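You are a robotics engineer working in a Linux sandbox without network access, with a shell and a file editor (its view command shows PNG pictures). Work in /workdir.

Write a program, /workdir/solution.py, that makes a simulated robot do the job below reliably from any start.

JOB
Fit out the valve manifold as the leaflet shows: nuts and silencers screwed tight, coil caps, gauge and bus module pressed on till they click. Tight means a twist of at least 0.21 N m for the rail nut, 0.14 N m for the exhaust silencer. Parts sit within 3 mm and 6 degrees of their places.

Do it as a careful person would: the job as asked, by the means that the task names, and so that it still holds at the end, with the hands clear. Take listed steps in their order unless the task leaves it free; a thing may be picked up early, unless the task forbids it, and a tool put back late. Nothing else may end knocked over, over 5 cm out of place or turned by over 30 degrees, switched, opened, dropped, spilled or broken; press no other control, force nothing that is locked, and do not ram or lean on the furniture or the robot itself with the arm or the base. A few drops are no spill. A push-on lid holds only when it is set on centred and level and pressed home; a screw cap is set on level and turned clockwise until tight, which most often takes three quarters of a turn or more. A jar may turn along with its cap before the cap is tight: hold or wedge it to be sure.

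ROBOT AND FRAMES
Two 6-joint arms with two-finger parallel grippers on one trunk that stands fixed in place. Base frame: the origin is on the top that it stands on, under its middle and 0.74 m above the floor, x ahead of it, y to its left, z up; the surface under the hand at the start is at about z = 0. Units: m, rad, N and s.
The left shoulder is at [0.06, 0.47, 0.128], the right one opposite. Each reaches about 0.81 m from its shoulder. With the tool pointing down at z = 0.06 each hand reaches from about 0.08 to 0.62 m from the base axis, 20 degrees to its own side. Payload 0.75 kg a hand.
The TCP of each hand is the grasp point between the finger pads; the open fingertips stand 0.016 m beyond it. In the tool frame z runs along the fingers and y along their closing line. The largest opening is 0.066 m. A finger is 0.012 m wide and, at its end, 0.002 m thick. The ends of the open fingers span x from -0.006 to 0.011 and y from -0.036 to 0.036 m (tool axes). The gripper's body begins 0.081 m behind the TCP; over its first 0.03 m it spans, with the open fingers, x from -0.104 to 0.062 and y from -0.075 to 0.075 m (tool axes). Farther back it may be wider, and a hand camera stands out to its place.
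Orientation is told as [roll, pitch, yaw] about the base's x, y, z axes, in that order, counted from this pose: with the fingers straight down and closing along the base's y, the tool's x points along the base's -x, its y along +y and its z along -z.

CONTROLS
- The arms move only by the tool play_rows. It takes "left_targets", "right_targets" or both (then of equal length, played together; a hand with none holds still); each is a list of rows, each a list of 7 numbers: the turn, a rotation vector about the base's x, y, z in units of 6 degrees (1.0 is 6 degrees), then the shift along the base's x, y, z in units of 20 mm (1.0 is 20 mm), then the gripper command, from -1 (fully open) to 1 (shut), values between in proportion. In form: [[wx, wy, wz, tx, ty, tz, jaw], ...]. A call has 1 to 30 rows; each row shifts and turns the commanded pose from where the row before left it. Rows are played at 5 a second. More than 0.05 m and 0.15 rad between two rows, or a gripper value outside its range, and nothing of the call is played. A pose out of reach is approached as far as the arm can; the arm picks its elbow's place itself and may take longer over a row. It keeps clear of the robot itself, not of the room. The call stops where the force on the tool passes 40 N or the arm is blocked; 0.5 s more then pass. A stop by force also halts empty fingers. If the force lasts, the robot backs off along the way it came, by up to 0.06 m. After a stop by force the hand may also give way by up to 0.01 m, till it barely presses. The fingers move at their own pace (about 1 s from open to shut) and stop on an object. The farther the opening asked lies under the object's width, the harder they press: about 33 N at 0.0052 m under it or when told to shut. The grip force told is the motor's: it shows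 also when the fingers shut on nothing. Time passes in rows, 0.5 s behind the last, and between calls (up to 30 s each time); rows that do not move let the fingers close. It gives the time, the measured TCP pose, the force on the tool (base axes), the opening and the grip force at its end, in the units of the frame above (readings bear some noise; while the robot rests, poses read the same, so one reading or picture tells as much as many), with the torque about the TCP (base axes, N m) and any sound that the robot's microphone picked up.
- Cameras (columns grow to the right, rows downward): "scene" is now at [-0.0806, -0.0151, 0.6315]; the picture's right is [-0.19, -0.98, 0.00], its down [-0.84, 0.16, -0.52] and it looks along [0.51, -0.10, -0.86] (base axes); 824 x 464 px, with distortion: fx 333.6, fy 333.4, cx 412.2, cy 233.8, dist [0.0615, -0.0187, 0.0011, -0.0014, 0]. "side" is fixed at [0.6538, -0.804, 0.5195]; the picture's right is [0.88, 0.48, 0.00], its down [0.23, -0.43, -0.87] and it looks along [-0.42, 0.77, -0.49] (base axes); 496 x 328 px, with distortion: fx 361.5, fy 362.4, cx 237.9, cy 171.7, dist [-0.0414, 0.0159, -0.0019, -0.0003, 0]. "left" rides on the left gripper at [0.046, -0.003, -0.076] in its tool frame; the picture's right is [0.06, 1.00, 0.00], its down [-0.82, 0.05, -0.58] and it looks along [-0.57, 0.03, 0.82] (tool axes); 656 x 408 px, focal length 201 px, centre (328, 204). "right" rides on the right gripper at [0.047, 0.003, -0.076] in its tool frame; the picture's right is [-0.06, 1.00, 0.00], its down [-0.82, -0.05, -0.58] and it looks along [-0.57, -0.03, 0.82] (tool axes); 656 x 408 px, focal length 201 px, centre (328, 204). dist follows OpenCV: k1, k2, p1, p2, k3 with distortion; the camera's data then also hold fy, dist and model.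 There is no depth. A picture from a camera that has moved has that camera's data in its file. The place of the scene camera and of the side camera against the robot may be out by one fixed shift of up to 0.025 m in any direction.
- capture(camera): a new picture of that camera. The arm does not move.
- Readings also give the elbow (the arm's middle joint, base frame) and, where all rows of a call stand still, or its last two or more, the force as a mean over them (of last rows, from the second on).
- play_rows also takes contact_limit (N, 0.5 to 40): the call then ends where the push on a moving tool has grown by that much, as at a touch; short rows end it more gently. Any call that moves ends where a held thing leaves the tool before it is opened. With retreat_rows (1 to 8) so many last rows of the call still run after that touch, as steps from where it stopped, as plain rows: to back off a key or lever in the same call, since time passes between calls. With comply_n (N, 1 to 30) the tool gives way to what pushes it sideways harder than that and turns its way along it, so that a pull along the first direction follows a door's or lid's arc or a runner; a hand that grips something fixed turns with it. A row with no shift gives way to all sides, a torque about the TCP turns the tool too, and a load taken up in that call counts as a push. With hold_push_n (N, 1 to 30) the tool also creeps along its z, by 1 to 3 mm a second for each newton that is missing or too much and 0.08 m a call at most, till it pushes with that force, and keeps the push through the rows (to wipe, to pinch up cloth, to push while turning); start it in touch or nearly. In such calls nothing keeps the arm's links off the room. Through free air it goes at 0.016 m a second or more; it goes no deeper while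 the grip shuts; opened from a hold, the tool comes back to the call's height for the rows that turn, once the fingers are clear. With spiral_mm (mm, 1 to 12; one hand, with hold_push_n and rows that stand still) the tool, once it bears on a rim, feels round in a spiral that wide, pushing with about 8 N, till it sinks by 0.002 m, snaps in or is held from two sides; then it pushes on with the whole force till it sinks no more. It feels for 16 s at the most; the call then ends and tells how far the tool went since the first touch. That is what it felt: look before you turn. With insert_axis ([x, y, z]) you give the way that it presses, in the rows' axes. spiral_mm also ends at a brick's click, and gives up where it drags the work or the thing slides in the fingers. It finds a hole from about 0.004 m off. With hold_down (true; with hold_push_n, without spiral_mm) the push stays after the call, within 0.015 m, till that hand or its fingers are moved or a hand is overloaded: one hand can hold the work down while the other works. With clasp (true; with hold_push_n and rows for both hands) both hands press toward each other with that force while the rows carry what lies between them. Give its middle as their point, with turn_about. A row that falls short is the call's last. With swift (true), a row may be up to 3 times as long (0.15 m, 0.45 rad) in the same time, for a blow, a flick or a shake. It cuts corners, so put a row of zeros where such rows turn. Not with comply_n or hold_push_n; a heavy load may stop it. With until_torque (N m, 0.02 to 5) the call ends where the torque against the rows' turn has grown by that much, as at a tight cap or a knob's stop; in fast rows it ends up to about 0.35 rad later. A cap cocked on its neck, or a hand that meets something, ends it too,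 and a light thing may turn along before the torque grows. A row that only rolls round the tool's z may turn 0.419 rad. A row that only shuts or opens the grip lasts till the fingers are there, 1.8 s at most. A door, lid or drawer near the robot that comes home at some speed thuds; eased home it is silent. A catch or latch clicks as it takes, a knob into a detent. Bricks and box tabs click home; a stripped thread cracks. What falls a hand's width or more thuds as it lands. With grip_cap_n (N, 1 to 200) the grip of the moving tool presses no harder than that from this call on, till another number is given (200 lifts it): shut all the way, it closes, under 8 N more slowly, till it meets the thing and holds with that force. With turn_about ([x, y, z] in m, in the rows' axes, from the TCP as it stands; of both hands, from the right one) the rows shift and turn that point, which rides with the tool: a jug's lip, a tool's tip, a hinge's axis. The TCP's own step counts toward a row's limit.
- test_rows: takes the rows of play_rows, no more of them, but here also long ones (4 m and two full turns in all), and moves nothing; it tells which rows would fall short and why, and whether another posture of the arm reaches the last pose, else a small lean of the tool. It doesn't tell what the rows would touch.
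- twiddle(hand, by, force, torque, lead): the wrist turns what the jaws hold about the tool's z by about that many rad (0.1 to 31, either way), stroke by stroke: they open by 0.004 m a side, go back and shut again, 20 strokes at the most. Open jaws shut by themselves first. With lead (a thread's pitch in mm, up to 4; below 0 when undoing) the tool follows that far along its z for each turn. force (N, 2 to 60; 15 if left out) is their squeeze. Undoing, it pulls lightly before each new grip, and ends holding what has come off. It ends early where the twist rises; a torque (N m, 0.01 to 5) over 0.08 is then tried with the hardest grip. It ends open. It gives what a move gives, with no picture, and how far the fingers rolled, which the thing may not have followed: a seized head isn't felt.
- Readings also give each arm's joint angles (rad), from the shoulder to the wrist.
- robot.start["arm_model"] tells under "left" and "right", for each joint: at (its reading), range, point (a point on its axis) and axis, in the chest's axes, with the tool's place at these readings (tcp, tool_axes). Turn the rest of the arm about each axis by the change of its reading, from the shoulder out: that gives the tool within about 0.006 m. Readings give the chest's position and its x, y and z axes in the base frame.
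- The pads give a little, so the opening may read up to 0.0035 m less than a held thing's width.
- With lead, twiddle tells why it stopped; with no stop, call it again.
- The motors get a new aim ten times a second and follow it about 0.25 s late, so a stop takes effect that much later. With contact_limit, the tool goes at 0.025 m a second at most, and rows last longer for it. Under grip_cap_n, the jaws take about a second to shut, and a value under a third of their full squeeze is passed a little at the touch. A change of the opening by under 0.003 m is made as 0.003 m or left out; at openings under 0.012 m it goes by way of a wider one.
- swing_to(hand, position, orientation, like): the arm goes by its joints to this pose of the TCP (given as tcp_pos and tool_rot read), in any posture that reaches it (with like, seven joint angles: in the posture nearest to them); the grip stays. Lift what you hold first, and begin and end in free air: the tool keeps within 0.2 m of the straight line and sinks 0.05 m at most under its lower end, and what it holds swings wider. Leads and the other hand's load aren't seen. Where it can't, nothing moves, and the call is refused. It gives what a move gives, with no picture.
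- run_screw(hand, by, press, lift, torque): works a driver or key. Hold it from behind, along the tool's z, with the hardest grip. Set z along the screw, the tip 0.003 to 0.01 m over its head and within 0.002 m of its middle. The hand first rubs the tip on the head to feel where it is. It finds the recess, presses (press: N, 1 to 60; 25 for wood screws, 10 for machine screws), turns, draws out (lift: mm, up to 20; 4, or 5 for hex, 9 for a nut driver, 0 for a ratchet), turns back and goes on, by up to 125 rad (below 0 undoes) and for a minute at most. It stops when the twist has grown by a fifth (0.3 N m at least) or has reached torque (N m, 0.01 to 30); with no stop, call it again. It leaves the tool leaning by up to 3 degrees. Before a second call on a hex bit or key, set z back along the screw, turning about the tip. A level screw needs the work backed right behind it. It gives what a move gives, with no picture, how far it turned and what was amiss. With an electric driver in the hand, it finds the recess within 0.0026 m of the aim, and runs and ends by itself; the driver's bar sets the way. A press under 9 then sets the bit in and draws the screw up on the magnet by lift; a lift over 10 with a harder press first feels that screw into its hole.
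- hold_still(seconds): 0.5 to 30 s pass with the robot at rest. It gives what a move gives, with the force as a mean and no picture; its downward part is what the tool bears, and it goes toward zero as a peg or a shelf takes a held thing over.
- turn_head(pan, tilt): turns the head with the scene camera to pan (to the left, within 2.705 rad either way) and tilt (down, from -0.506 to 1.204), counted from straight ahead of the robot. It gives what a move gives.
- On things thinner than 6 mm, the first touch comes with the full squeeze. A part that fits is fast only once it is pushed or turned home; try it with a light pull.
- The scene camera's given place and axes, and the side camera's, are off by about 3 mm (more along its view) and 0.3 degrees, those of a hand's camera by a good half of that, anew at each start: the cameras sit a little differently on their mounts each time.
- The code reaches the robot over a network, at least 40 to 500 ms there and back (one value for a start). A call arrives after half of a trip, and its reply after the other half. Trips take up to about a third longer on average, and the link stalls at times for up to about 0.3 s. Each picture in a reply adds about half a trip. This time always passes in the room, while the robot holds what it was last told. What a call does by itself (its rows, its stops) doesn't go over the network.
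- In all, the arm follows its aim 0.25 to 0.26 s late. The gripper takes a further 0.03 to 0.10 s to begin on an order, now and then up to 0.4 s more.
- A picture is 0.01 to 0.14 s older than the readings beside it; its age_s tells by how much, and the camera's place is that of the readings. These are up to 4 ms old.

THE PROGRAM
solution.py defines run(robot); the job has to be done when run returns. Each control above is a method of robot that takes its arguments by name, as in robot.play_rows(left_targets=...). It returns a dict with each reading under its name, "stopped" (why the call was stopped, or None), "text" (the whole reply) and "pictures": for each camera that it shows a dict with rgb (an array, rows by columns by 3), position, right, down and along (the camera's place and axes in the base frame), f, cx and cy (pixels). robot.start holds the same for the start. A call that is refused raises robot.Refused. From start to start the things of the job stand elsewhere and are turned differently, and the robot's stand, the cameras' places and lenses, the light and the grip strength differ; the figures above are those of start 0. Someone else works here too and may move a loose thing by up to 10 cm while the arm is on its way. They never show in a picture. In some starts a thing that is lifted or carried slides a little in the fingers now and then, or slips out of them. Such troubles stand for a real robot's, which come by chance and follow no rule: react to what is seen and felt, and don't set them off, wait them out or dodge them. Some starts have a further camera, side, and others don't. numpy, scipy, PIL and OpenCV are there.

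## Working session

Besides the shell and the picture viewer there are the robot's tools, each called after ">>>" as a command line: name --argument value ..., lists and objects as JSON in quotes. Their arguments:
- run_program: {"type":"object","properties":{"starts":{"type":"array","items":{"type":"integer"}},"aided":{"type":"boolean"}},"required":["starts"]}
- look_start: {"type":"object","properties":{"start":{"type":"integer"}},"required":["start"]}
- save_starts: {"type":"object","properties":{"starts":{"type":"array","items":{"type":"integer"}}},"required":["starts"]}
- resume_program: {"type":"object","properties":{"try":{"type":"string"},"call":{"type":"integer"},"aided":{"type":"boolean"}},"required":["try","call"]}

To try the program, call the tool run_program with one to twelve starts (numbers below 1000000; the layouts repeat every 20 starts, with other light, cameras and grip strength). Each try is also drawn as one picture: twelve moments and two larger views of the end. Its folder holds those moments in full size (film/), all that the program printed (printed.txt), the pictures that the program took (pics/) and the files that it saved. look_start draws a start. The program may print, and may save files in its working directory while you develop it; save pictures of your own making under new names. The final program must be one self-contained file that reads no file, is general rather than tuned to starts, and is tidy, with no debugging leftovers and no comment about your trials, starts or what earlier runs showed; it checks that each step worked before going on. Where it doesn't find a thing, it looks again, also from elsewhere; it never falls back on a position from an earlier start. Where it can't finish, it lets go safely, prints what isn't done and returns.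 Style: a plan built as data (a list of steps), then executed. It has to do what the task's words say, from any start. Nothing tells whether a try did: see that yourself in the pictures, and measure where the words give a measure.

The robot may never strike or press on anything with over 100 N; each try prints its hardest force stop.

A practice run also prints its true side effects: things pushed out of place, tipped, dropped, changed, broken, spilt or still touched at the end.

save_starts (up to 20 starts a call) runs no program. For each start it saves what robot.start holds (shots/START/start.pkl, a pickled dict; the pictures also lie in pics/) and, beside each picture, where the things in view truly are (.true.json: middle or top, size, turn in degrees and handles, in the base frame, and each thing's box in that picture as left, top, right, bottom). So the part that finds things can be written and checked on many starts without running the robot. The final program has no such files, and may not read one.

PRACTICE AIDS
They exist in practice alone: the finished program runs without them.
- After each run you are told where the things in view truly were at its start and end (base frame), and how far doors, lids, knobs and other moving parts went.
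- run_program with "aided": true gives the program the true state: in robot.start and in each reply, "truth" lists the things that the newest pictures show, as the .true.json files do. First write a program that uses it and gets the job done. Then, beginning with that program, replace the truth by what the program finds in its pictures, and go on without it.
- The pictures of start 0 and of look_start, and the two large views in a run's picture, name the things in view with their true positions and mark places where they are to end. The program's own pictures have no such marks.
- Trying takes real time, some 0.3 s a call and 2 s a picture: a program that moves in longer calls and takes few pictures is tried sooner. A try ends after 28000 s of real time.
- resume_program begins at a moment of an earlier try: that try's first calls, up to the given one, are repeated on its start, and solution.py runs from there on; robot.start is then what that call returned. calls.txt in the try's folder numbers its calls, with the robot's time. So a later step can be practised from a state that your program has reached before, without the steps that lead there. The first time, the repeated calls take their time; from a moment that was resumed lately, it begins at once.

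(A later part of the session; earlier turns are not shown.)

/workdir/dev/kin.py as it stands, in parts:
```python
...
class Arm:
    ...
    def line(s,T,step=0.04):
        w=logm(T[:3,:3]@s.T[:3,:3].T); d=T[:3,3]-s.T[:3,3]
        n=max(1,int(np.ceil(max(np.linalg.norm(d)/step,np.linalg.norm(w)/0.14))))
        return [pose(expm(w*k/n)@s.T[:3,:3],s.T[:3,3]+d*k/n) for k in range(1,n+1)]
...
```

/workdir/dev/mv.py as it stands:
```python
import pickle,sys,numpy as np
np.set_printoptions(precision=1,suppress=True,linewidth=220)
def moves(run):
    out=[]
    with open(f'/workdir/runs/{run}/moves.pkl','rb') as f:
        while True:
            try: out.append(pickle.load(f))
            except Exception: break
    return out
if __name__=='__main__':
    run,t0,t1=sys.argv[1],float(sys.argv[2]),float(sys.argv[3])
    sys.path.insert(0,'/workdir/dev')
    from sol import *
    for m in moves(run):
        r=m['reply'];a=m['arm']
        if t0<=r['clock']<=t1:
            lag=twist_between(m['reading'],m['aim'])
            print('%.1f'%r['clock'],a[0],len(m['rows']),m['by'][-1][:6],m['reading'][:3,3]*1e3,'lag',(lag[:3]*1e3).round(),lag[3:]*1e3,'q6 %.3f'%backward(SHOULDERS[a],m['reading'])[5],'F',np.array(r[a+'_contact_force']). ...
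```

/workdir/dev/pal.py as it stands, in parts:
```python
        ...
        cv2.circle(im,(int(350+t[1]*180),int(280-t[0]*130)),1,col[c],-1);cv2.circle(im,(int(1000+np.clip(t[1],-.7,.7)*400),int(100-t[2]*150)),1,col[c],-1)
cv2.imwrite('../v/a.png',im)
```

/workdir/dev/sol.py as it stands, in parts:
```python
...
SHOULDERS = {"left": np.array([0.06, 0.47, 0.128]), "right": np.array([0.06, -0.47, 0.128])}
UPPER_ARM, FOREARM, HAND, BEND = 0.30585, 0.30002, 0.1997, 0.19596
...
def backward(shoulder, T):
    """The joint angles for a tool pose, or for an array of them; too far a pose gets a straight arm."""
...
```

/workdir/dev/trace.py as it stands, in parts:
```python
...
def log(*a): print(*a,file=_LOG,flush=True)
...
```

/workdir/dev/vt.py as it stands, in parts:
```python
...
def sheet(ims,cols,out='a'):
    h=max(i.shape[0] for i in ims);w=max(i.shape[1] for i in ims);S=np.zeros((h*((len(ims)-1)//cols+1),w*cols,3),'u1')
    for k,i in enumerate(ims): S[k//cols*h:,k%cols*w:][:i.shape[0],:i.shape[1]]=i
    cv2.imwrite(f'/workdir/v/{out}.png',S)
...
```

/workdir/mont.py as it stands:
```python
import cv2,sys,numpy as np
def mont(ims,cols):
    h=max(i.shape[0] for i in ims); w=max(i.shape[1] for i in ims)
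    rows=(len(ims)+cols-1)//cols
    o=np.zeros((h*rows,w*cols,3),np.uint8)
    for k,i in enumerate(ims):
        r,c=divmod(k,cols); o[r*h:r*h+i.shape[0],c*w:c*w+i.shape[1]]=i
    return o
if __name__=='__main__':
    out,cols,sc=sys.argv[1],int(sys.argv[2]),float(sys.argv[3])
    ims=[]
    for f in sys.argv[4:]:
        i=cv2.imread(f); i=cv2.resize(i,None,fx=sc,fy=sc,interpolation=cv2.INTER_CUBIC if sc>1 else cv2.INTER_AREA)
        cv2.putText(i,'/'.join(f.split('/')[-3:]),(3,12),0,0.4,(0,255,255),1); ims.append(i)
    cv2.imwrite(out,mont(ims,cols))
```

>>> run_program --starts '[20,28,26,51]' --aided true

```text
start 20: the program ran to its end; ended at 671 s after 316 calls; force stops 1, the hardest at 40 N; side effects: none; picture: runs/016_start20/film.png
truly, at the start (base frame, m): blue valve middle [0.396, 0.154, 0.019], turned -156.0 degrees; green valve middle [0.152, 0.025, 0.019], turned 63.0 degrees; blue valve middle [0.129, 0.17, 0.019], turned -66.0 degrees; blanking plate middle [0.159, 0.34, 0.017], turned -28.0 degrees; green valve middle [0.217, 0.048, 0.019], turned -21.0 degrees; blue valve middle [0.304, 0.197, 0.019], turned -111.0 degrees; clamp rail middle [0.43, -0.164, 0.006], turned -87.0 degrees; coil cap middle [0.246, -0.396, 0.013], turned -30.0 degrees; coil cap middle [0.113, -0.357, 0.013], turned -103.0 degrees; coil cap middle [0.226, -0.224, 0.013], turned 50.0 degrees; coil cap middle [0.233, -0.034, 0.013], turned -165.0 degrees; coil cap middle [0.206, -0.398, 0.013], turned -24.0 degrees; rail nut middle [0.374, 0.228, 0.008], turned 166.0 degrees; rail nut middle [0.472, 0.067, 0.008], turned -10.0 degrees; exhaust silencer middle [0.342, -0.323, 0.024], turned -80.0 degrees; exhaust silencer middle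 [0.292, -0.507, 0.024], turned -31.0 degrees
truly, at the end (base frame, m): blue valve middle [0.315, -0.185, 0.047], turned -90.0 degrees; green valve middle [0.315, -0.151, 0.047], turned -90.0 degrees; blue valve middle [0.315, -0.083, 0.047], turned -90.0 degrees; blanking plate middle [0.315, -0.117, 0.045], turned -90.0 degrees; green valve middle [0.315, -0.049, 0.047], turned -90.0 degrees; blue valve middle [0.315, -0.015, 0.047], turned -90.0 degrees; clamp rail middle [0.423, -0.165, 0.006], turned -90.0 degrees; coil cap middle [0.246, -0.396, 0.013], turned -30.0 degrees; coil cap middle [0.113, -0.357, 0.013], turned -103.0 degrees; coil cap middle [0.226, -0.224, 0.013], turned 50.0 degrees; coil cap middle [0.233, -0.034, 0.013], turned -165.0 degrees; coil cap middle [0.206, -0.398, 0.013], turned -24.0 degrees; rail nut middle [0.374, 0.228, 0.008], turned 166.0 degrees; rail nut middle [0.472, 0.067, 0.008], turned -10.0 degrees; exhaust silencer middle [0.342, -0.323, 0.024], turned -80.0 degrees; exhaust silencer middle [0.292, -0.507, 0.024], turned -31.0 degrees
set on blue valve (station 3): the left arm was stopped on its way
set on clamp rail (the studs): the clamp rail slipped out of the fingers
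set on clamp rail (the studs): no clamp rail was found that can be gripped
set on clamp rail (the studs): no clamp rail was found that can be gripped
set on clamp rail (the studs): no clamp rail was found that can be gripped
set on clamp rail (the studs): no clamp rail was found that can be gripped
set on clamp rail (the studs): no clamp rail was found that can be gripped
set on clamp rail (the studs): no clamp rail was found that can be gripped
set on clamp rail (the studs): no clamp rail was found that can be gripped
Not done: set on clamp rail (the studs)
Not done: set on rail nut (stud 1)
Not done: run down rail nut (stud 1)
Not done: set on rail nut (stud 2)
Not done: tighten rail nut (stud 2)
Not done: tighten rail nut (stud 1)
Not done: set on exhaust silencer (exhaust 1)
Not done: tighten exhaust silencer (exhaust 1)
Not done: set on exhaust silencer (exhaust 2)
Not done: tighten exhaust silencer (exhaust 2)
Not done: press on bus module (the connector)
Not done: press on gauge (the gauge port)
Not done: press on coil cap (coil 1)
Not done: press on coil cap (coil 2)
Not done: press on coil cap (coil 3)
Not done: press on coil cap (coil 5)
Not done: press on coil cap (coil 6)
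Not done: inspect rail nut (stud 1), rail nut (stud 2), exhaust silencer (exhaust 1), exhaust silencer (exhaust 2), bus module (the connector), gauge (the gauge port), coil cap (coil 1), coil cap (coil 2), coil cap (coil 3), coil cap (coil 5), coil cap (coil 6)

start 28: the program ran to its end; ended at 406 s after 188 calls; force stops 2, the hardest at 40 N; side effects: none; picture: runs/016_start28/film.png
truly, at the start (base frame, m): blue valve middle [0.343, 0.363, 0.019], turned -36.0 degrees; green valve middle [0.097, 0.315, 0.019], turned 142.0 degrees; blue valve middle [0.101, 0.091, 0.019], turned 174.0 degrees; blanking plate middle [0.093, 0.22, 0.017], turned 146.0 degrees; green valve middle [0.189, 0.042, 0.019], turned -25.0 degrees; blue valve middle [0.268, 0.191, 0.019], turned -173.0 degrees; clamp rail middle [0.515, -0.041, 0.006], turned 84.0 degrees; coil cap middle [0.183, -0.536, 0.013], turned 10.0 degrees; coil cap middle [0.436, -0.348, 0.013], turned 148.0 degrees; coil cap middle [0.306, -0.312, 0.013], turned 58.0 degrees; coil cap middle [0.191, -0.094, 0.013], turned -40.0 degrees; coil cap middle [0.318, -0.385, 0.013], turned -17.0 degrees; rail nut middle [0.433, -0.006, 0.008], turned 53.0 degrees; rail nut middle [0.517, 0.193, 0.008], turned 9.0 degrees; exhaust silencer middle [0.364, -0.602, 0.024], turned -4.0 degrees; exhaust silencer middle [0.219, -0.361, 0.024], turned -139.0 degrees
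truly, at the end (base frame, m): blue valve middle [0.315, -0.015, 0.047], turned -90.0 degrees; green valve middle [0.095, 0.317, 0.019], turned 144.0 degrees; blue valve middle [0.315, -0.083, 0.047], turned -90.0 degrees; blanking plate middle [0.315, -0.117, 0.045], turned -90.0 degrees; green valve middle [0.315, -0.049, 0.047], turned -90.0 degrees; blue valve middle [0.268, 0.191, 0.019], turned -173.0 degrees; clamp rail middle [0.515, -0.041, 0.006], turned 84.0 degrees; coil cap middle [0.183, -0.536, 0.013], turned 10.0 degrees; coil cap middle [0.436, -0.348, 0.013], turned 148.0 degrees; coil cap middle [0.306, -0.312, 0.013], turned 58.0 degrees; coil cap middle [0.191, -0.094, 0.013], turned -40.0 degrees; coil cap middle [0.318, -0.385, 0.013], turned -17.0 degrees; rail nut middle [0.433, -0.006, 0.008], turned 53.0 degrees; rail nut middle [0.517, 0.193, 0.008], turned 9.0 degrees; exhaust silencer middle [0.364, -0.602, 0.024], turned -4.0 degrees; exhaust silencer middle [0.219, -0.361, 0.024], turned -139.0 degrees
set on green valve (station 5): the fingers missed the green valve
set on green valve (station 5): the fingers missed the green valve
set on green valve (station 5): the fingers missed the green valve
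set on green valve (station 5): the fingers missed the green valve
set on green valve (station 5): the fingers missed the green valve
set on green valve (station 5): the fingers missed the green valve
set on green valve (station 5): the fingers missed the green valve
set on green valve (station 5): the fingers missed the green valve
Not done: set on green valve (station 5)
Not done: set on blue valve (station 6)
Not done: inspect blue valve (station 1), green valve (station 2), blue valve (station 3), blanking plate (station 4), green valve (station 5), blue valve (station 6)
Not done: set on clamp rail (the studs)
Not done: set on rail nut (stud 1)
Not done: run down rail nut (stud 1)
Not done: set on rail nut (stud 2)
Not done: tighten rail nut (stud 2)
Not done: tighten rail nut (stud 1)
Not done: set on exhaust silencer (exhaust 1)
Not done: tighten exhaust silencer (exhaust 1)
Not done: set on exhaust silencer (exhaust 2)
Not done: tighten exhaust silencer (exhaust 2)
Not done: press on bus module (the connector)
Not done: press on gauge (the gauge port)
Not done: press on coil cap (coil 1)
Not done: press on coil cap (coil 2)
Not done: press on coil cap (coil 3)
Not done: press on coil cap (coil 5)
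Not done: press on coil cap (coil 6)
Not done: inspect rail nut (stud 1), rail nut (stud 2), exhaust silencer (exhaust 1), exhaust silencer (exhaust 2), bus module (the connector), gauge (the gauge port), coil cap (coil 1), coil cap (coil 2), coil cap (coil 3), coil cap (coil 5), coil cap (coil 6)

start 26: the program ran to its end; ended at 789 s after 491 calls; force stops 0; side effects: none; picture: runs/016_start26/film.png
truly, at the start (base frame, m): blue valve middle [0.554, 0.316, 0.019], turned -56.0 degrees; green valve middle [0.279, 0.454, 0.019], turned 82.0 degrees; blue valve middle [0.363, 0.26, 0.019], turned -87.0 degrees; blanking plate middle [0.191, 0.336, 0.017], turned -12.0 degrees; green valve middle [0.641, 0.375, 0.019], turned -91.0 degrees; blue valve middle [0.3, 0.33, 0.019], turned -67.0 degrees; clamp rail middle [0.442, -0.006, 0.006], turned -84.0 degrees; coil cap middle [0.339, -0.277, 0.013], turned 170.0 degrees; coil cap middle [0.25, -0.014, 0.013], turned 136.0 degrees; coil cap middle [0.364, -0.17, 0.013], turned -125.0 degrees; coil cap middle [0.152, -0.279, 0.013], turned 4.0 degrees; coil cap middle [0.084, -0.118, 0.013], turned -30.0 degrees; rail nut middle [0.498, 0.189, 0.008], turned -116.0 degrees; rail nut middle [0.228, 0.131, 0.008], turned -176.0 degrees; exhaust silencer middle [0.227, -0.237, 0.024], turned -75.0 degrees; exhaust silencer middle [0.183, 0.044, 0.024], turned 3.0 degrees
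truly, at the end (base frame, m): blue valve middle [0.315, -0.035, 0.047], turned -90.0 degrees; green valve middle [0.315, 0.101, 0.047], turned -90.0 degrees; blue valve middle [0.315, 0.135, 0.047], turned -90.0 degrees; blanking plate middle [0.315, 0.033, 0.045], turned -90.0 degrees; green valve middle [0.315, -0.001, 0.047], turned -90.0 degrees; blue valve middle [0.315, 0.067, 0.047], turned -90.0 degrees; clamp rail middle [0.446, -0.441, 0.006], turned 180.0 degrees; coil cap middle [0.339, -0.277, 0.013], turned 170.0 degrees; coil cap middle [0.25, -0.014, 0.013], turned 136.0 degrees; coil cap middle [0.364, -0.17, 0.013], turned -125.0 degrees; coil cap middle [0.152, -0.279, 0.013], turned 4.0 degrees; coil cap middle [0.084, -0.118, 0.013], turned -30.0 degrees; rail nut middle [0.498, 0.189, 0.008], turned -116.0 degrees; rail nut middle [0.228, 0.131, 0.008], turned -176.0 degrees; exhaust silencer middle [0.227, -0.237, 0.024], turned -75.0 degrees; exhaust silencer middle [0.183, 0.044, 0.024], turned 3.0 degrees
set on green valve (station 5): the fingers missed the green valve
set on clamp rail (the studs): the clamp rail slipped out of the fingers
set on clamp rail (the studs): the clamp rail does not go into the studs
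set on clamp rail (the studs): the clamp rail does not go into the studs
set on clamp rail (the studs): the fingers missed the clamp rail
set on clamp rail (the studs): the fingers missed the clamp rail
set on clamp rail (the studs): the fingers missed the clamp rail
set on clamp rail (the studs): the fingers missed the clamp rail
set on clamp rail (the studs): the fingers missed the clamp rail
Not done: set on clamp rail (the studs)
Not done: set on rail nut (stud 1)
Not done: run down rail nut (stud 1)
Not done: set on rail nut (stud 2)
Not done: tighten rail nut (stud 2)
Not done: tighten rail nut (stud 1)
Not done: set on exhaust silencer (exhaust 1)
Not done: tighten exhaust silencer (exhaust 1)
Not done: set on exhaust silencer (exhaust 2)
Not done: tighten exhaust silencer (exhaust 2)
Not done: press on bus module (the connector)
Not done: press on gauge (the gauge port)
Not done: press on coil cap (coil 1)
Not done: press on coil cap (coil 2)
Not done: press on coil cap (coil 3)
Not done: press on coil cap (coil 5)
Not done: press on coil cap (coil 6)
Not done: inspect rail nut (stud 1), rail nut (stud 2), exhaust silencer (exhaust 1), exhaust silencer (exhaust 2), bus module (the connector), gauge (the gauge port), coil cap (coil 1), coil cap (coil 2), coil cap (coil 3), coil cap (coil 5), coil cap (coil 6)

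start 51: the program ran to its end; ended at 1025 s after 503 calls; force stops 6, the hardest at 40 N; side effects: none; picture: runs/016_start51/film.png
truly, at the start (base frame, m): blue valve middle [0.165, 0.192, 0.019], turned 126.0 degrees; green valve middle [0.214, -0.036, 0.019], turned 151.0 degrees; blue valve middle [0.261, 0.14, 0.019], turned 50.0 degrees; blanking plate middle [0.433, 0.219, 0.017], turned -9.0 degrees; green valve middle [0.199, 0.302, 0.019], turned -59.0 degrees; blue valve middle [0.175, 0.1, 0.019], turned -130.0 degrees; clamp rail middle [0.47, -0.227, 0.006], turned -82.0 degrees; coil cap middle [0.571, -0.323, 0.013], turned -161.0 degrees; coil cap middle [0.241, -0.108, 0.013], turned -118.0 degrees; coil cap middle [0.29, -0.357, 0.013], turned -26.0 degrees; coil cap middle [0.024, -0.299, 0.013], turned -96.0 degrees; coil cap middle [0.292, -0.452, 0.013], turned -38.0 degrees; rail nut middle [0.316, 0.202, 0.008], turned 29.0 degrees; rail nut middle [0.571, 0.251, 0.008], turned 59.0 degrees; exhaust silencer middle [0.464, -0.464, 0.024], turned 65.0 degrees; exhaust silencer middle [0.228, -0.402, 0.024], turned -126.0 degrees
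truly, at the end (base frame, m): blue valve middle [0.165, 0.192, 0.019], turned 126.0 degrees; green valve middle [0.315, -0.049, 0.047], turned -90.0 degrees; blue valve middle [0.315, -0.083, 0.047], turned -90.0 degrees; blanking plate middle [0.319, -0.137, 0.043], turned -94.0 degrees; green valve middle [0.199, 0.302, 0.019], turned -59.0 degrees; blue valve middle [0.315, -0.015, 0.047], turned -90.0 degrees; clamp rail middle [0.47, -0.227, 0.006], turned -82.0 degrees; coil cap middle [0.571, -0.323, 0.013], turned -161.0 degrees; coil cap middle [0.241, -0.108, 0.013], turned -118.0 degrees; coil cap middle [0.29, -0.357, 0.013], turned -26.0 degrees; coil cap middle [0.024, -0.299, 0.013], turned -96.0 degrees; coil cap middle [0.292, -0.452, 0.013], turned -38.0 degrees; rail nut middle [0.316, 0.202, 0.008], turned 29.0 degrees; rail nut middle [0.571, 0.251, 0.008], turned 59.0 degrees; exhaust silencer middle [0.464, -0.464, 0.024], turned 65.0 degrees; exhaust silencer middle [0.228, -0.402, 0.024], turned -126.0 degrees
set on blanking plate (station 4): the blanking plate does not sit right on station 4
set on blanking plate (station 4): no blanking plate was found that can be gripped
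set on blanking plate (station 4): the left arm was stopped on its way
set on blanking plate (station 4): the left arm was stopped on its way
set on blanking plate (station 4): the left arm was stopped on its way
set on blanking plate (station 4): the left arm was stopped on its way
set on blanking plate (station 4): the left arm was stopped on its way
set on blanking plate (station 4): the left arm was stopped on its way
Not done: set on blanking plate (station 4)
Not done: set on green valve (station 5)
Not done: set on blue valve (station 6)
Not done: inspect blue valve (station 1), green valve (station 2), blue valve (station 3), blanking plate (station 4), green valve (station 5), blue valve (station 6)
Not done: set on clamp rail (the studs)
Not done: set on rail nut (stud 1)
Not done: run down rail nut (stud 1)
Not done: set on rail nut (stud 2)
Not done: tighten rail nut (stud 2)
Not done: tighten rail nut (stud 1)
Not done: set on exhaust silencer (exhaust 1)
Not done: tighten exhaust silencer (exhaust 1)
Not done: set on exhaust silencer (exhaust 2)
Not done: tighten exhaust silencer (exhaust 2)
Not done: press on bus module (the connector)
Not done: press on gauge (the gauge port)
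Not done: press on coil cap (coil 1)
Not done: press on coil cap (coil 2)
Not done: press on coil cap (coil 3)
Not done: press on coil cap (coil 5)
Not done: press on coil cap (coil 6)
Not done: inspect rail nut (stud 1), rail nut (stud 2), exhaust silencer (exhaust 1), exhaust silencer (exhaust 2), bus module (the connector), gauge (the gauge port), coil cap (coil 1), coil cap (coil 2), coil cap (coil 3), coil cap (coil 5), coil cap (coil 6)
```

```bash
cd /workdir && cat > dev/g.sh <<'E'
#!/bin/bash
# g.sh start pattern before after [nth] [exclude]
d=$(ls -d /workdir/runs/*start$1 | tail -1); [[ $1 == *_* ]] && d=/workdir/runs/$1
grep -vE "${6:-crept|hand sup}" $d/log.txt > /tmp/gl.txt
n=$(grep -nE "$2" /tmp/gl.txt | sed -n "${5:-1}p" | cut -d: -f1)
sed -n "$((n-$3>0?n-$3:1)),$((n+$4))p" /tmp/gl.txt | sed 's/; the commanded.*//; s/stopped in row \([0-9]*\) ([a-z]* hand): /STOP\1 /; s/(the readings are from after the stop)//; s/  */ /g; s/\[ /[/g; s/ \]/]/g; s/ cpu [0-9]*//; s/\. / /g; s/\.\]/]/g' | cut -c1-200
E
chmod +x dev/g.sh; grep -h crept runs/016*/log.txt | tr -d '[]' | awk '{s+=$2*$2+$3*$3;z+=$4*$4;n++}END{print sqrt(s/n),sqrt(z/n)}'; dev/g.sh 20 TROUBLE 3 0; echo; dev/g.sh 20 TROUBLE 14 0 2; echo; dev/g.sh 28 TROUBLE 9 0 1; dev/g.sh 28 TROUBLE 7 0 3; echo; dev/g.sh 26 TROUBLE 9 0 1
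```

```text
0.997193 0.28991
 pic 40
 lowered blue valve False r[0.1 1.5 0] t[-0.6 -0.5 2.1] ([0.315, -0.082, 0.049], -90.0, 2, [0.03, 0.069])
285.7 l n5 [315.3 -78.6 61.3] F [-11 23 -2] Mz -0.02 op 51.3/28 STOP3 the force on the tool passed its limit at 40 N 
TROUBLE the left arm was stopped on its way

===== set on clamp rail (the studs)
 choose right cost 4.7 the studs [430.3 -163.1 -0.7] slant 18
606.3 r n13 [436.1 -187 77.6] F [4 4 6] Mz 0.00 op 25.2/0
 pic 84
 check clamp rail 0.72 d=0.16 [429.5 -162 -2] moved [-0.9 1.1 -1.3] lean 1
610.6 r n4 [436.9 -162.8 75.7] F [-18 -15 -2] Mz 0.02 op 25.2/0
 pic 85
 check clamp rail 0.70 d=0.15 [429 -160.7 -2.4] moved [-0.5 1.3 -0.4] lean 1
615.1 r n6 [433.3 -161.5 52.6] F [18 14 -2] Mz 0.04 op 25.2/0
617.5 r n7 [434.5 -161.9 24.4] F [3 2 5] Mz -0.01 op 25.2/0
619.2 r n4 [434.4 -162 23.8] F [-5 -3 3] Mz -0.06 op 25.2/0
 pick miss [-0.3 0.5 0.8] cost 5.6
620.6 r n1 [434.9 -162 23.9] F [5 4 6] Mz -0.03 op 18.4/28
622.6 r n13 [435.9 -163.4 76.6] F [-1 -1 -1] Mz 0.00 op 0.0/22 STOP2 the held thing left the tool
TROUBLE the clamp rail slipped out of the fingers

===== set on green valve (station 5)
 choose left cost 2.8 the table [91.4 315.7 -1] slant 15
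315.1 l n30 [87.1 247.8 147.8] F [1 -12 0] Mz 0.04 op 37.8/0
317.7 l n9 [83 302 88.2] F [0 -10 1] Mz 0.10 op 37.8/0
 pic 44
 check green valve 0.89 d=0.16 [91.4 315.5 -0.3] moved [0 -0.2 0.7] lean 0
320.9 l n7 [83.3 308.9 64.6] F [0 -9 0] Mz 0.07 op 37.8/0
323.6 l n9 [82.6 311.5 34.8] F [-1 -4 5] Mz 0.08 op 37.8/0
325.5 l n5 [82.9 307.5 94] F [0 10 -3] Mz -0.10 op 37.8/0
TROUBLE the fingers missed the green valve
 choose left cost 2.5 the table [91.3 315.2 0] slant 15
339.2 l n4 [83.3 308 82.2] F [-2 -9 2] Mz 0.15 op 37.8/0
 pic 46
 check green valve 0.89 d=0.15 [91.3 315.1 0.1] moved [-0 -0.1 0.1] lean 0
342.1 l n6 [83.8 309.3 63] F [1 -11 -0] Mz 0.08 op 37.8/0
344.7 l n8 [83.3 311.4 36.2] F [-0 -2 8] Mz 0.04 op 37.8/0
346.6 l n5 [83.5 312.5 89.3] F [0 4 -7] Mz -0.07 op 37.8/0
TROUBLE the fingers missed the green valve

 confirm station 4 True r[0.2 -0.4 0.1] t[0.4 0.1 -0.4]
===== set on green valve (station 5)
 choose left cost 1.6 station 5 [642.5 371.5 0.1] slant 0
275.2 l n26 [630.7 371.2 75.9] F [-27 4 -3] Mz -0.01 op 37.8/0
 pic 36
 check green valve 0.85 d=0.15 [643.1 371 -0.1] moved [0.6 -0.4 -0.3] lean 0
277.5 l n5 [631.8 371.7 56.5] F [38 -7 2] Mz -0.01 op 37.8/0
279.7 l n7 [630.9 372.7 36] F [6 -0 6] Mz -0.04 op 37.8/0
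281.5 l n5 [632.2 370.7 79.3] F [-34 5 -5] Mz 0.01 op 37.8/0
TROUBLE the fingers missed the green valve
```

```bash
cd /workdir && dev/g.sh 26 TROUBLE 11 34 2 "crept|hand sup|check [^c]|check coil"; echo; dev/g.sh 26 TROUBLE 9 0 5;  echo; dev/g.sh 51 TROUBLE 14 22 1 "crept|hand sup|check [^b]|check blue"
```

```text
447.0 r n4 [442.6 -34.8 73.3] F [-21 -26 -5] Mz 0.09 op 35.9/0
 pic 68
 check clamp rail 0.96 d=0.16 [440.1 -8.6 -1.2] moved [-0.1 1.4 -0.7] lean 0
449.3 r n1 [441.3 -33.8 73.1] F [-22 -26 -5] Mz 0.01 op 30.0/0
451.2 r n6 [441.2 -35.6 36.2] F [13 15 3] Mz -0.05 op 30.0/0
453.0 r n5 [442.4 -32.8 24.3] F [20 23 -0] Mz 0.00 op 30.0/0
454.5 r n4 [442.1 -32.8 21.4] F [10 11 -1] Mz 0.04 op 30.0/0
456.1 r n4 [443.7 -31.5 27.4] F [-18 -22 -3] Mz -0.04 op 30.0/0
 pick miss [1.1 2.1 6.3] cost 2.0
457.2 r n1 [443.4 -32 28.1] F [-22 -25 -1] Mz -0.06 op 17.3/31
459.5 r n14 [442.8 -32.5 93.6] F [14 16 6] Mz 0.01 op 0.0/24 STOP4 the held thing left the tool
TROUBLE the clamp rail slipped out of the fingers
===== set on clamp rail (the studs)
461.4 r n6 [441.5 -32.5 156.3] F [-3 -4 -8] Mz -0.03 op 0.0/24
463.5 r n6 [423.3 -48.9 146.5] F [16 20 3] Mz -0.05 op 65.9/0
 pic 69
 found clamp rail 0.90 [445.5 -23.8 -0.8] lean 1
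 choose right cost 1.8 the studs [445.5 -23.8 -0.8] slant 1
468.2 r n9 [447.9 -49.2 73] F [-10 -11 0] Mz 0.02 op 35.9/0
 pic 70
 check clamp rail 0.97 d=0.16 [442.8 -7.5 -1.4] moved [-2.4 16.3 -0.6] lean 1
471.2 r n5 [443.4 -8.7 77.4] F [-21 -25 -5] Mz 0.02 op 30.0/0
 pic 71
 check clamp rail 0.97 d=0.15 [442.9 -6.9 -1.6] moved [0.1 0.5 -0.3] lean 1
474.1 r n6 [441.6 -9.9 46.8] F [14 15 3] Mz -0.01 op 30.0/0
476.2 r n7 [442.1 -9.9 24.5] F [-2 -3 4] Mz -0.05 op 30.0/0
477.8 r n4 [441.4 -9.8 22.8] F [-15 -20 -0] Mz -0.04 op 30.0/0
479.4 r n4 [442.6 -7.3 24.5] F [-16 -18 -1] Mz -0.04 op 30.0/0
 pick miss [0 1.3 3.8] cost 2.0
480.6 r n1 [442.6 -7.1 24.7] F [-15 -17 0] Mz -0.05 op 17.3/31
484.2 r n14 [305.1 50.2 135.6] F [15 31 3] Mz 0.02 op 17.3/31
 load sup 0.96>0.96 ext 111 change [-0 0.8 0.1] [0.3 0.1 -0.9]
 pic 72
486.3 r n4 [302.1 48.1 123.9] F [15 30 4] Mz -0.03 op 17.3/31
 load sup 0.98>0.98 ext 93 change [-0 0.2 0] [0.2 0.1 -0.4]
 pic 73
488.3 r n4 [301 48.8 118.5] F [15 30 2] Mz -0.02 op 17.3/30
 load sup 0.98>0.98 ext 93 change [-0.1 -0.1 -0] [0.3 -0 -0]
 pic 74
490.4 r n4 [302 49.8 119] F [12 26 2] Mz 0.05 op 17.3/31
491.9 r n4 [300.7 50.1 112.6] F [12 26 3] Mz -0.02 op 17.3/31
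493.4 r n4 [300.9 47 113.1] F [-6 -13 -5] Mz 0.00 op 17.3/32
495.0 r n4 [301.1 49.6 117.3] F [-4 -11 -2] Mz 0.00 op 17.3/30
496.6 r n4 [299.4 47.3 110.4] F [-5 -11 -3] Mz 0.01 op 17.3/31
498.1 r n4 [300.5 47.8 115.3] F [-13 -25 -7] Mz -0.06 op 17.3/31
 hover r[-0.1 -0.2 0] t[0.6 -0.6 28.4] slant 9

 pic 130
 locate clamp rail 0.79 r[0.4 3.9 -1.1] t[6.7 -2.1 0.3] ([0.446, -0.441, 0.006], 180.0, 0, [0.0, 0.012])
 choose right cost 0.3 the studs [449.1 -443.8 7.2] slant 3
744.0 r n5 [451.9 -444.9 81.1] F [-16 0 -2] Mz 0.07 op 36.5/0
 pic 131
 check clamp rail 0.96 d=0.15 [442.3 -444.1 5.6] moved [-6.8 -0.3 -1.5] lean 3
746.7 r n7 [443.6 -445.9 56.9] F [3 -1 6] Mz -0.01 op 36.5/0
749.0 r n8 [442.7 -445.6 32.3] F [-0 0 4] Mz 0.00 op 36.5/0
751.0 r n6 [455 -445.1 89.4] F [-1 -0 -9] Mz -0.02 op 36.5/0
TROUBLE the fingers missed the clamp rail

317.9 l n4 [302.1 -112.4 59.8] F [8 -16 2] Mz -0.04 op 21.0/33
 down r[0 -0 -0.1] t[-0.3 0.1 0.3] to 0.3
319.4 l n4 [302.2 -112.4 58.9] F [1 1 5] Mz -0.07 op 21.0/33
 down r[0 -0 -0.1] t[-0.3 0.2 -0.6] to -2.5
 load sup 0.61>0.61 ext 63 change [-0.2 1.4 -0.2] [0.6 0.1 -0.3]
 pic 54
 lowered blanking plate True r[0.2 1.3 0.3] t[0.1 0.5 -0.1] ([0.315, -0.117, 0.045], -90.0, 0, [0.028, 0.062])
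321.2 l n1 [303.5 -115.7 74.3] F [-6 13 -2] Mz -0.02 op 21.0/33
322.8 l n1 [303.8 -116.2 74.1] F [8 -15 3] Mz -0.03 op 31.8/0
325.0 l n8 [303.8 -117.4 124.2] F [0 -3 -6] Mz 0.04 op 31.8/0
 pic 55
 locate blanking plate 0.20 r[0.1 0.6 -0.4] t[-1.9 1.7 5.9] ([0.319, -0.137, 0.043], -94.0, 73, [0.028, 0.057])
 check blanking plate 0.59 d=0.15 [303.7 -143.5 -1.1] moved [-11.6 -27.3 -27.9] lean 0
 confirm station 4 False r[0 0 87.2] t[27.4 -11 -28]
TROUBLE the blanking plate does not sit right on station 4
===== set on blanking plate (station 4)
TROUBLE no blanking plate was found that can be gripped
===== set on blanking plate (station 4)
333.5 l n23 [359.6 444.7 248.1] F [4 -1 -1] Mz -0.02 op 31.8/0
337.3 r n15 [295.3 -148.8 147] F [-8 -11 -5] Mz 0.02 op 65.9/0
 pic 56
343.9 r n15 [358.4 -445.6 248.2] F [2 2 -2] Mz -0.05 op 65.9/0
 pic 57
 check bus module 0.83 d=0.80 [428.3 97.6 -1.3] moved [0.1 -3.3 -0] lean 0
 pic 58
 check bus module 0.68 d=1.23 [428 59.4 -1.2] moved [-0.2 -41.5 -0] lean 0
351.5 l n14 [575.7 261 113.6] F [10 -4 4] Mz -0.02 op 65.9/0
 pic 59
355.7 l n15 [362 445.7 242.7] F [11 -2 3] Mz 0.04 op 65.9/0
359.2 r n14 [151.3 -626.3 127.8] F [2 -2 3] Mz -0.04 op 65.9/0
 pic 60
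362.8 r n12 [293.9 -570.2 144.8] F [2 -2 -3] Mz -0.02 op 65.9/0
 pic 61
366.2 r n11 [473.4 -571.5 148.5] F [-14 2 -4] Mz 0.06 op 65.9/0
 pic 62
370.7 r n17 [165.1 -352.6 130.3] F [8 8 -0] Mz 0.02 op 65.9/0
 pic 63
```

```bash
cd /workdir/dev && cat > t30.py <<'E'
from vt import *
from mv import moves
import matplotlib; matplotlib.use('Agg'); import matplotlib.pyplot as plt
runs=sys.argv[1:]
fig,ax=plt.subplots(len(runs),5,figsize=(17,2.6*len(runs)))
for i,ra in enumerate(runs):
    run,a=ra.split(':');M=[m for m in moves(run) if m['arm'][0]==a];sh=SHOULDERS[M[0]['arm']]
    q=np.array([backward(sh,m['reading']) for m in M]);c=np.array([backward(sh,m['aim']) for m in M])
    up,fo,ha=np.sin([q[:,1]+BEND,q[:,1]+q[:,2],q[:,1]+q[:,2]+q[:,4]])
    sag=np.c_[0*up,12+18*up,17*fo-9,-14*np.sin(q[:,3])*np.sin(q[:,4]),5*ha-1.5,0*up]
    e=(c-q)*1e3+sag;dq=np.r_[np.zeros((1,6)),np.diff(q,axis=0)]*1e3;dr=np.array([m['drag'] for m in M]);n=np.array([len(m['rows']) for m in M])
    for j in range(5):
        d=np.where(n>7,dr[:,j],np.sign(dq[:,j])*(abs(dq[:,j])>1.5))
        ax[i,j].scatter(range(len(M)),e[:,j],c=d,cmap='brg',s=np.where(n>7,22,6),vmin=-1,vmax=1);ax[i,j].set_title(f'{ra} q{j+1}',fontsize=8);ax[i,j].grid()
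plt.tight_layout();plt.savefig('../v/a.png',dpi=90)
E
python t30.py 016_start51:l 016_start26:r 016_start26:l 016_start20:l
```

```text
Traceback (most recent call last):
  File "/workdir/dev/t30.py", line 3, in <module>
    import matplotlib; matplotlib.use('Agg'); import matplotlib.pyplot as plt
    ^^^^^^^^^^^^^^^^^
ModuleNotFoundError: No module named 'matplotlib'
```

View /workdir/v/a.png

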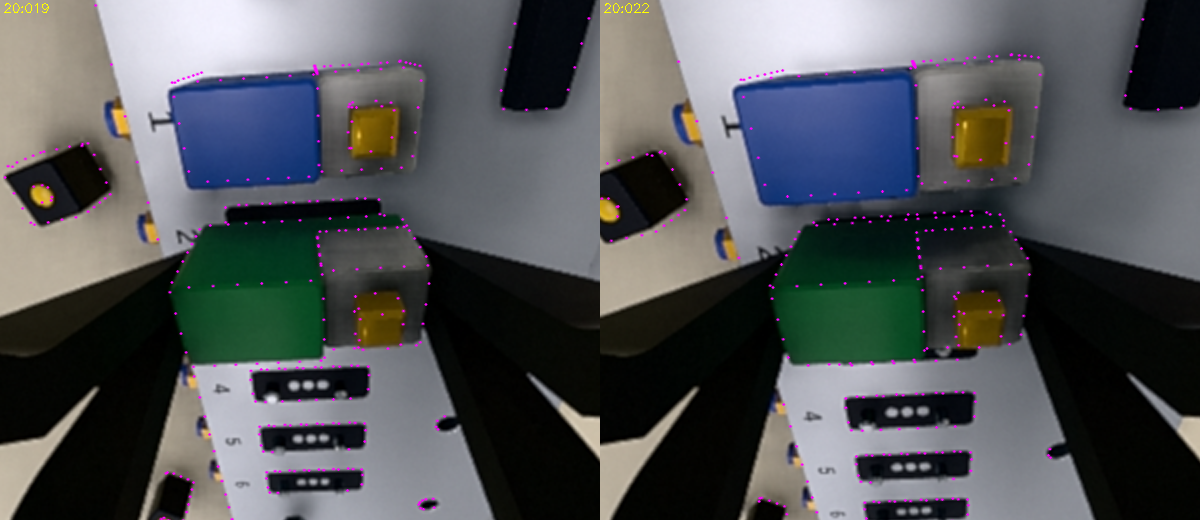

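```bash
cd /workdir/dev && cat >> vt.py <<'E'
sol.off=lambda *a:'';sol.truth_near=lambda *a:''
def scat(x,y,c=None,s=None,t='',W=320,H=200,yr=None):
    x=np.asarray(x,float);y=np.asarray(y,float);im=np.full((H,W,3),255,'u1');y0,y1=yr or (y.min()-1e-9,y.max());x0,x1=x.min()-1e-9,x.max()
    Y=lambda v:int(H-8-(v-y0)/(y1-y0)*(H-24));st=10**np.floor(np.log10((y1-y0)/2.5))
    if (y1-y0)/st>10: st*=5
    for v in np.arange(np.ceil(y0/st)*st,y1,st): cv2.line(im,(0,Y(v)),(W,Y(v)),(120,)*3 if abs(v)<1e-9 else (220,)*3);cv2.putText(im,'%g'%round(v,6),(0,Y(v)),0,.33,0)
    for i in range(len(x)): cv2.circle(im,(int(24+(x[i]-x0)/(x1-x0)*(W-30)),Y(y[i])),int(s[i]) if s is not None else 2,(0,0,0) if c is None else (0,0,220) if c[i]>.5 else (220,0,0) if c[i]<-.5 else (0,170,0),-1)
    cv2.putText(im,t+' x %.3g..%.3g'%(x0,x1),(30,11),0,.4,0);return im
E
cat > t30.py <<'E'
from vt import *
from mv import moves
ims=[]
for i,ra in enumerate(sys.argv[1:]):
    run,a=ra.split(':');M=[m for m in moves(run) if m['arm'][0]==a];sh=SHOULDERS[M[0]['arm']]
    q=np.array([backward(sh,m['reading']) for m in M]);c=np.array([backward(sh,m['aim']) for m in M])
    up,fo,ha=np.sin([q[:,1]+BEND,q[:,1]+q[:,2],q[:,1]+q[:,2]+q[:,4]])
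    sag=np.c_[0*up,12+18*up,17*fo-9,-14*np.sin(q[:,3])*np.sin(q[:,4]),5*ha-1.5,0*up]
    e=(c-q)*1e3+sag;dq=np.r_[np.zeros((1,6)),np.diff(q,axis=0)]*1e3;dr=np.array([m['drag'] for m in M]);n=np.array([len(m['rows']) for m in M])
    for j in range(5):
        d=np.where(n>7,dr[:,j],np.sign(dq[:,j])*(abs(dq[:,j])>1.5))
        ims.append(scat(range(len(M)),e[:,j],d,np.where(n>7,3,1),f'{ra[9:]} q{j+1}'))
sheet(ims,5)
E
python t30.py 016_start51:l 016_start26:r 016_start26:l 016_start20:l
```

```text
(no output)
```

View /workdir/v/a.png

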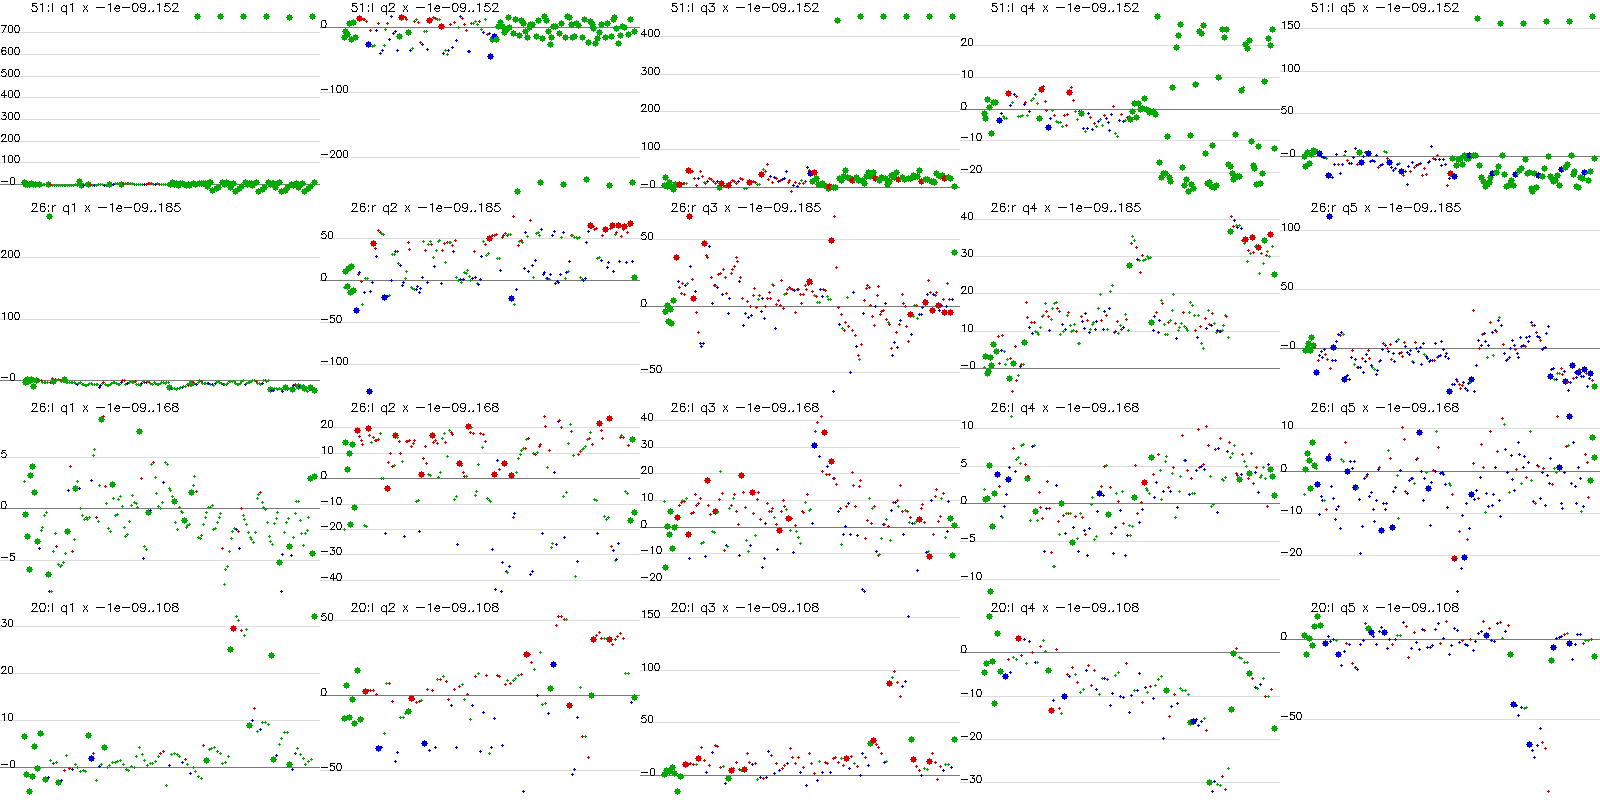

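```bash
cd /workdir && ls && wc -l src/*.py
```

```text
build.py
crop.py
dev
mont.py
pics
runs
shots
solution.py
src
start0
v
  104 src/a_geometry.py
  147 src/b_solids.py
  180 src/c_shapes.py
  351 src/d_vision.py
  308 src/e_arm.py
  115 src/f_search.py
  218 src/g_bench.py
  183 src/h_grasp.py
  252 src/i_handling.py
  157 src/j_fitting.py
   74 src/k_plan.py
 2089 total
```

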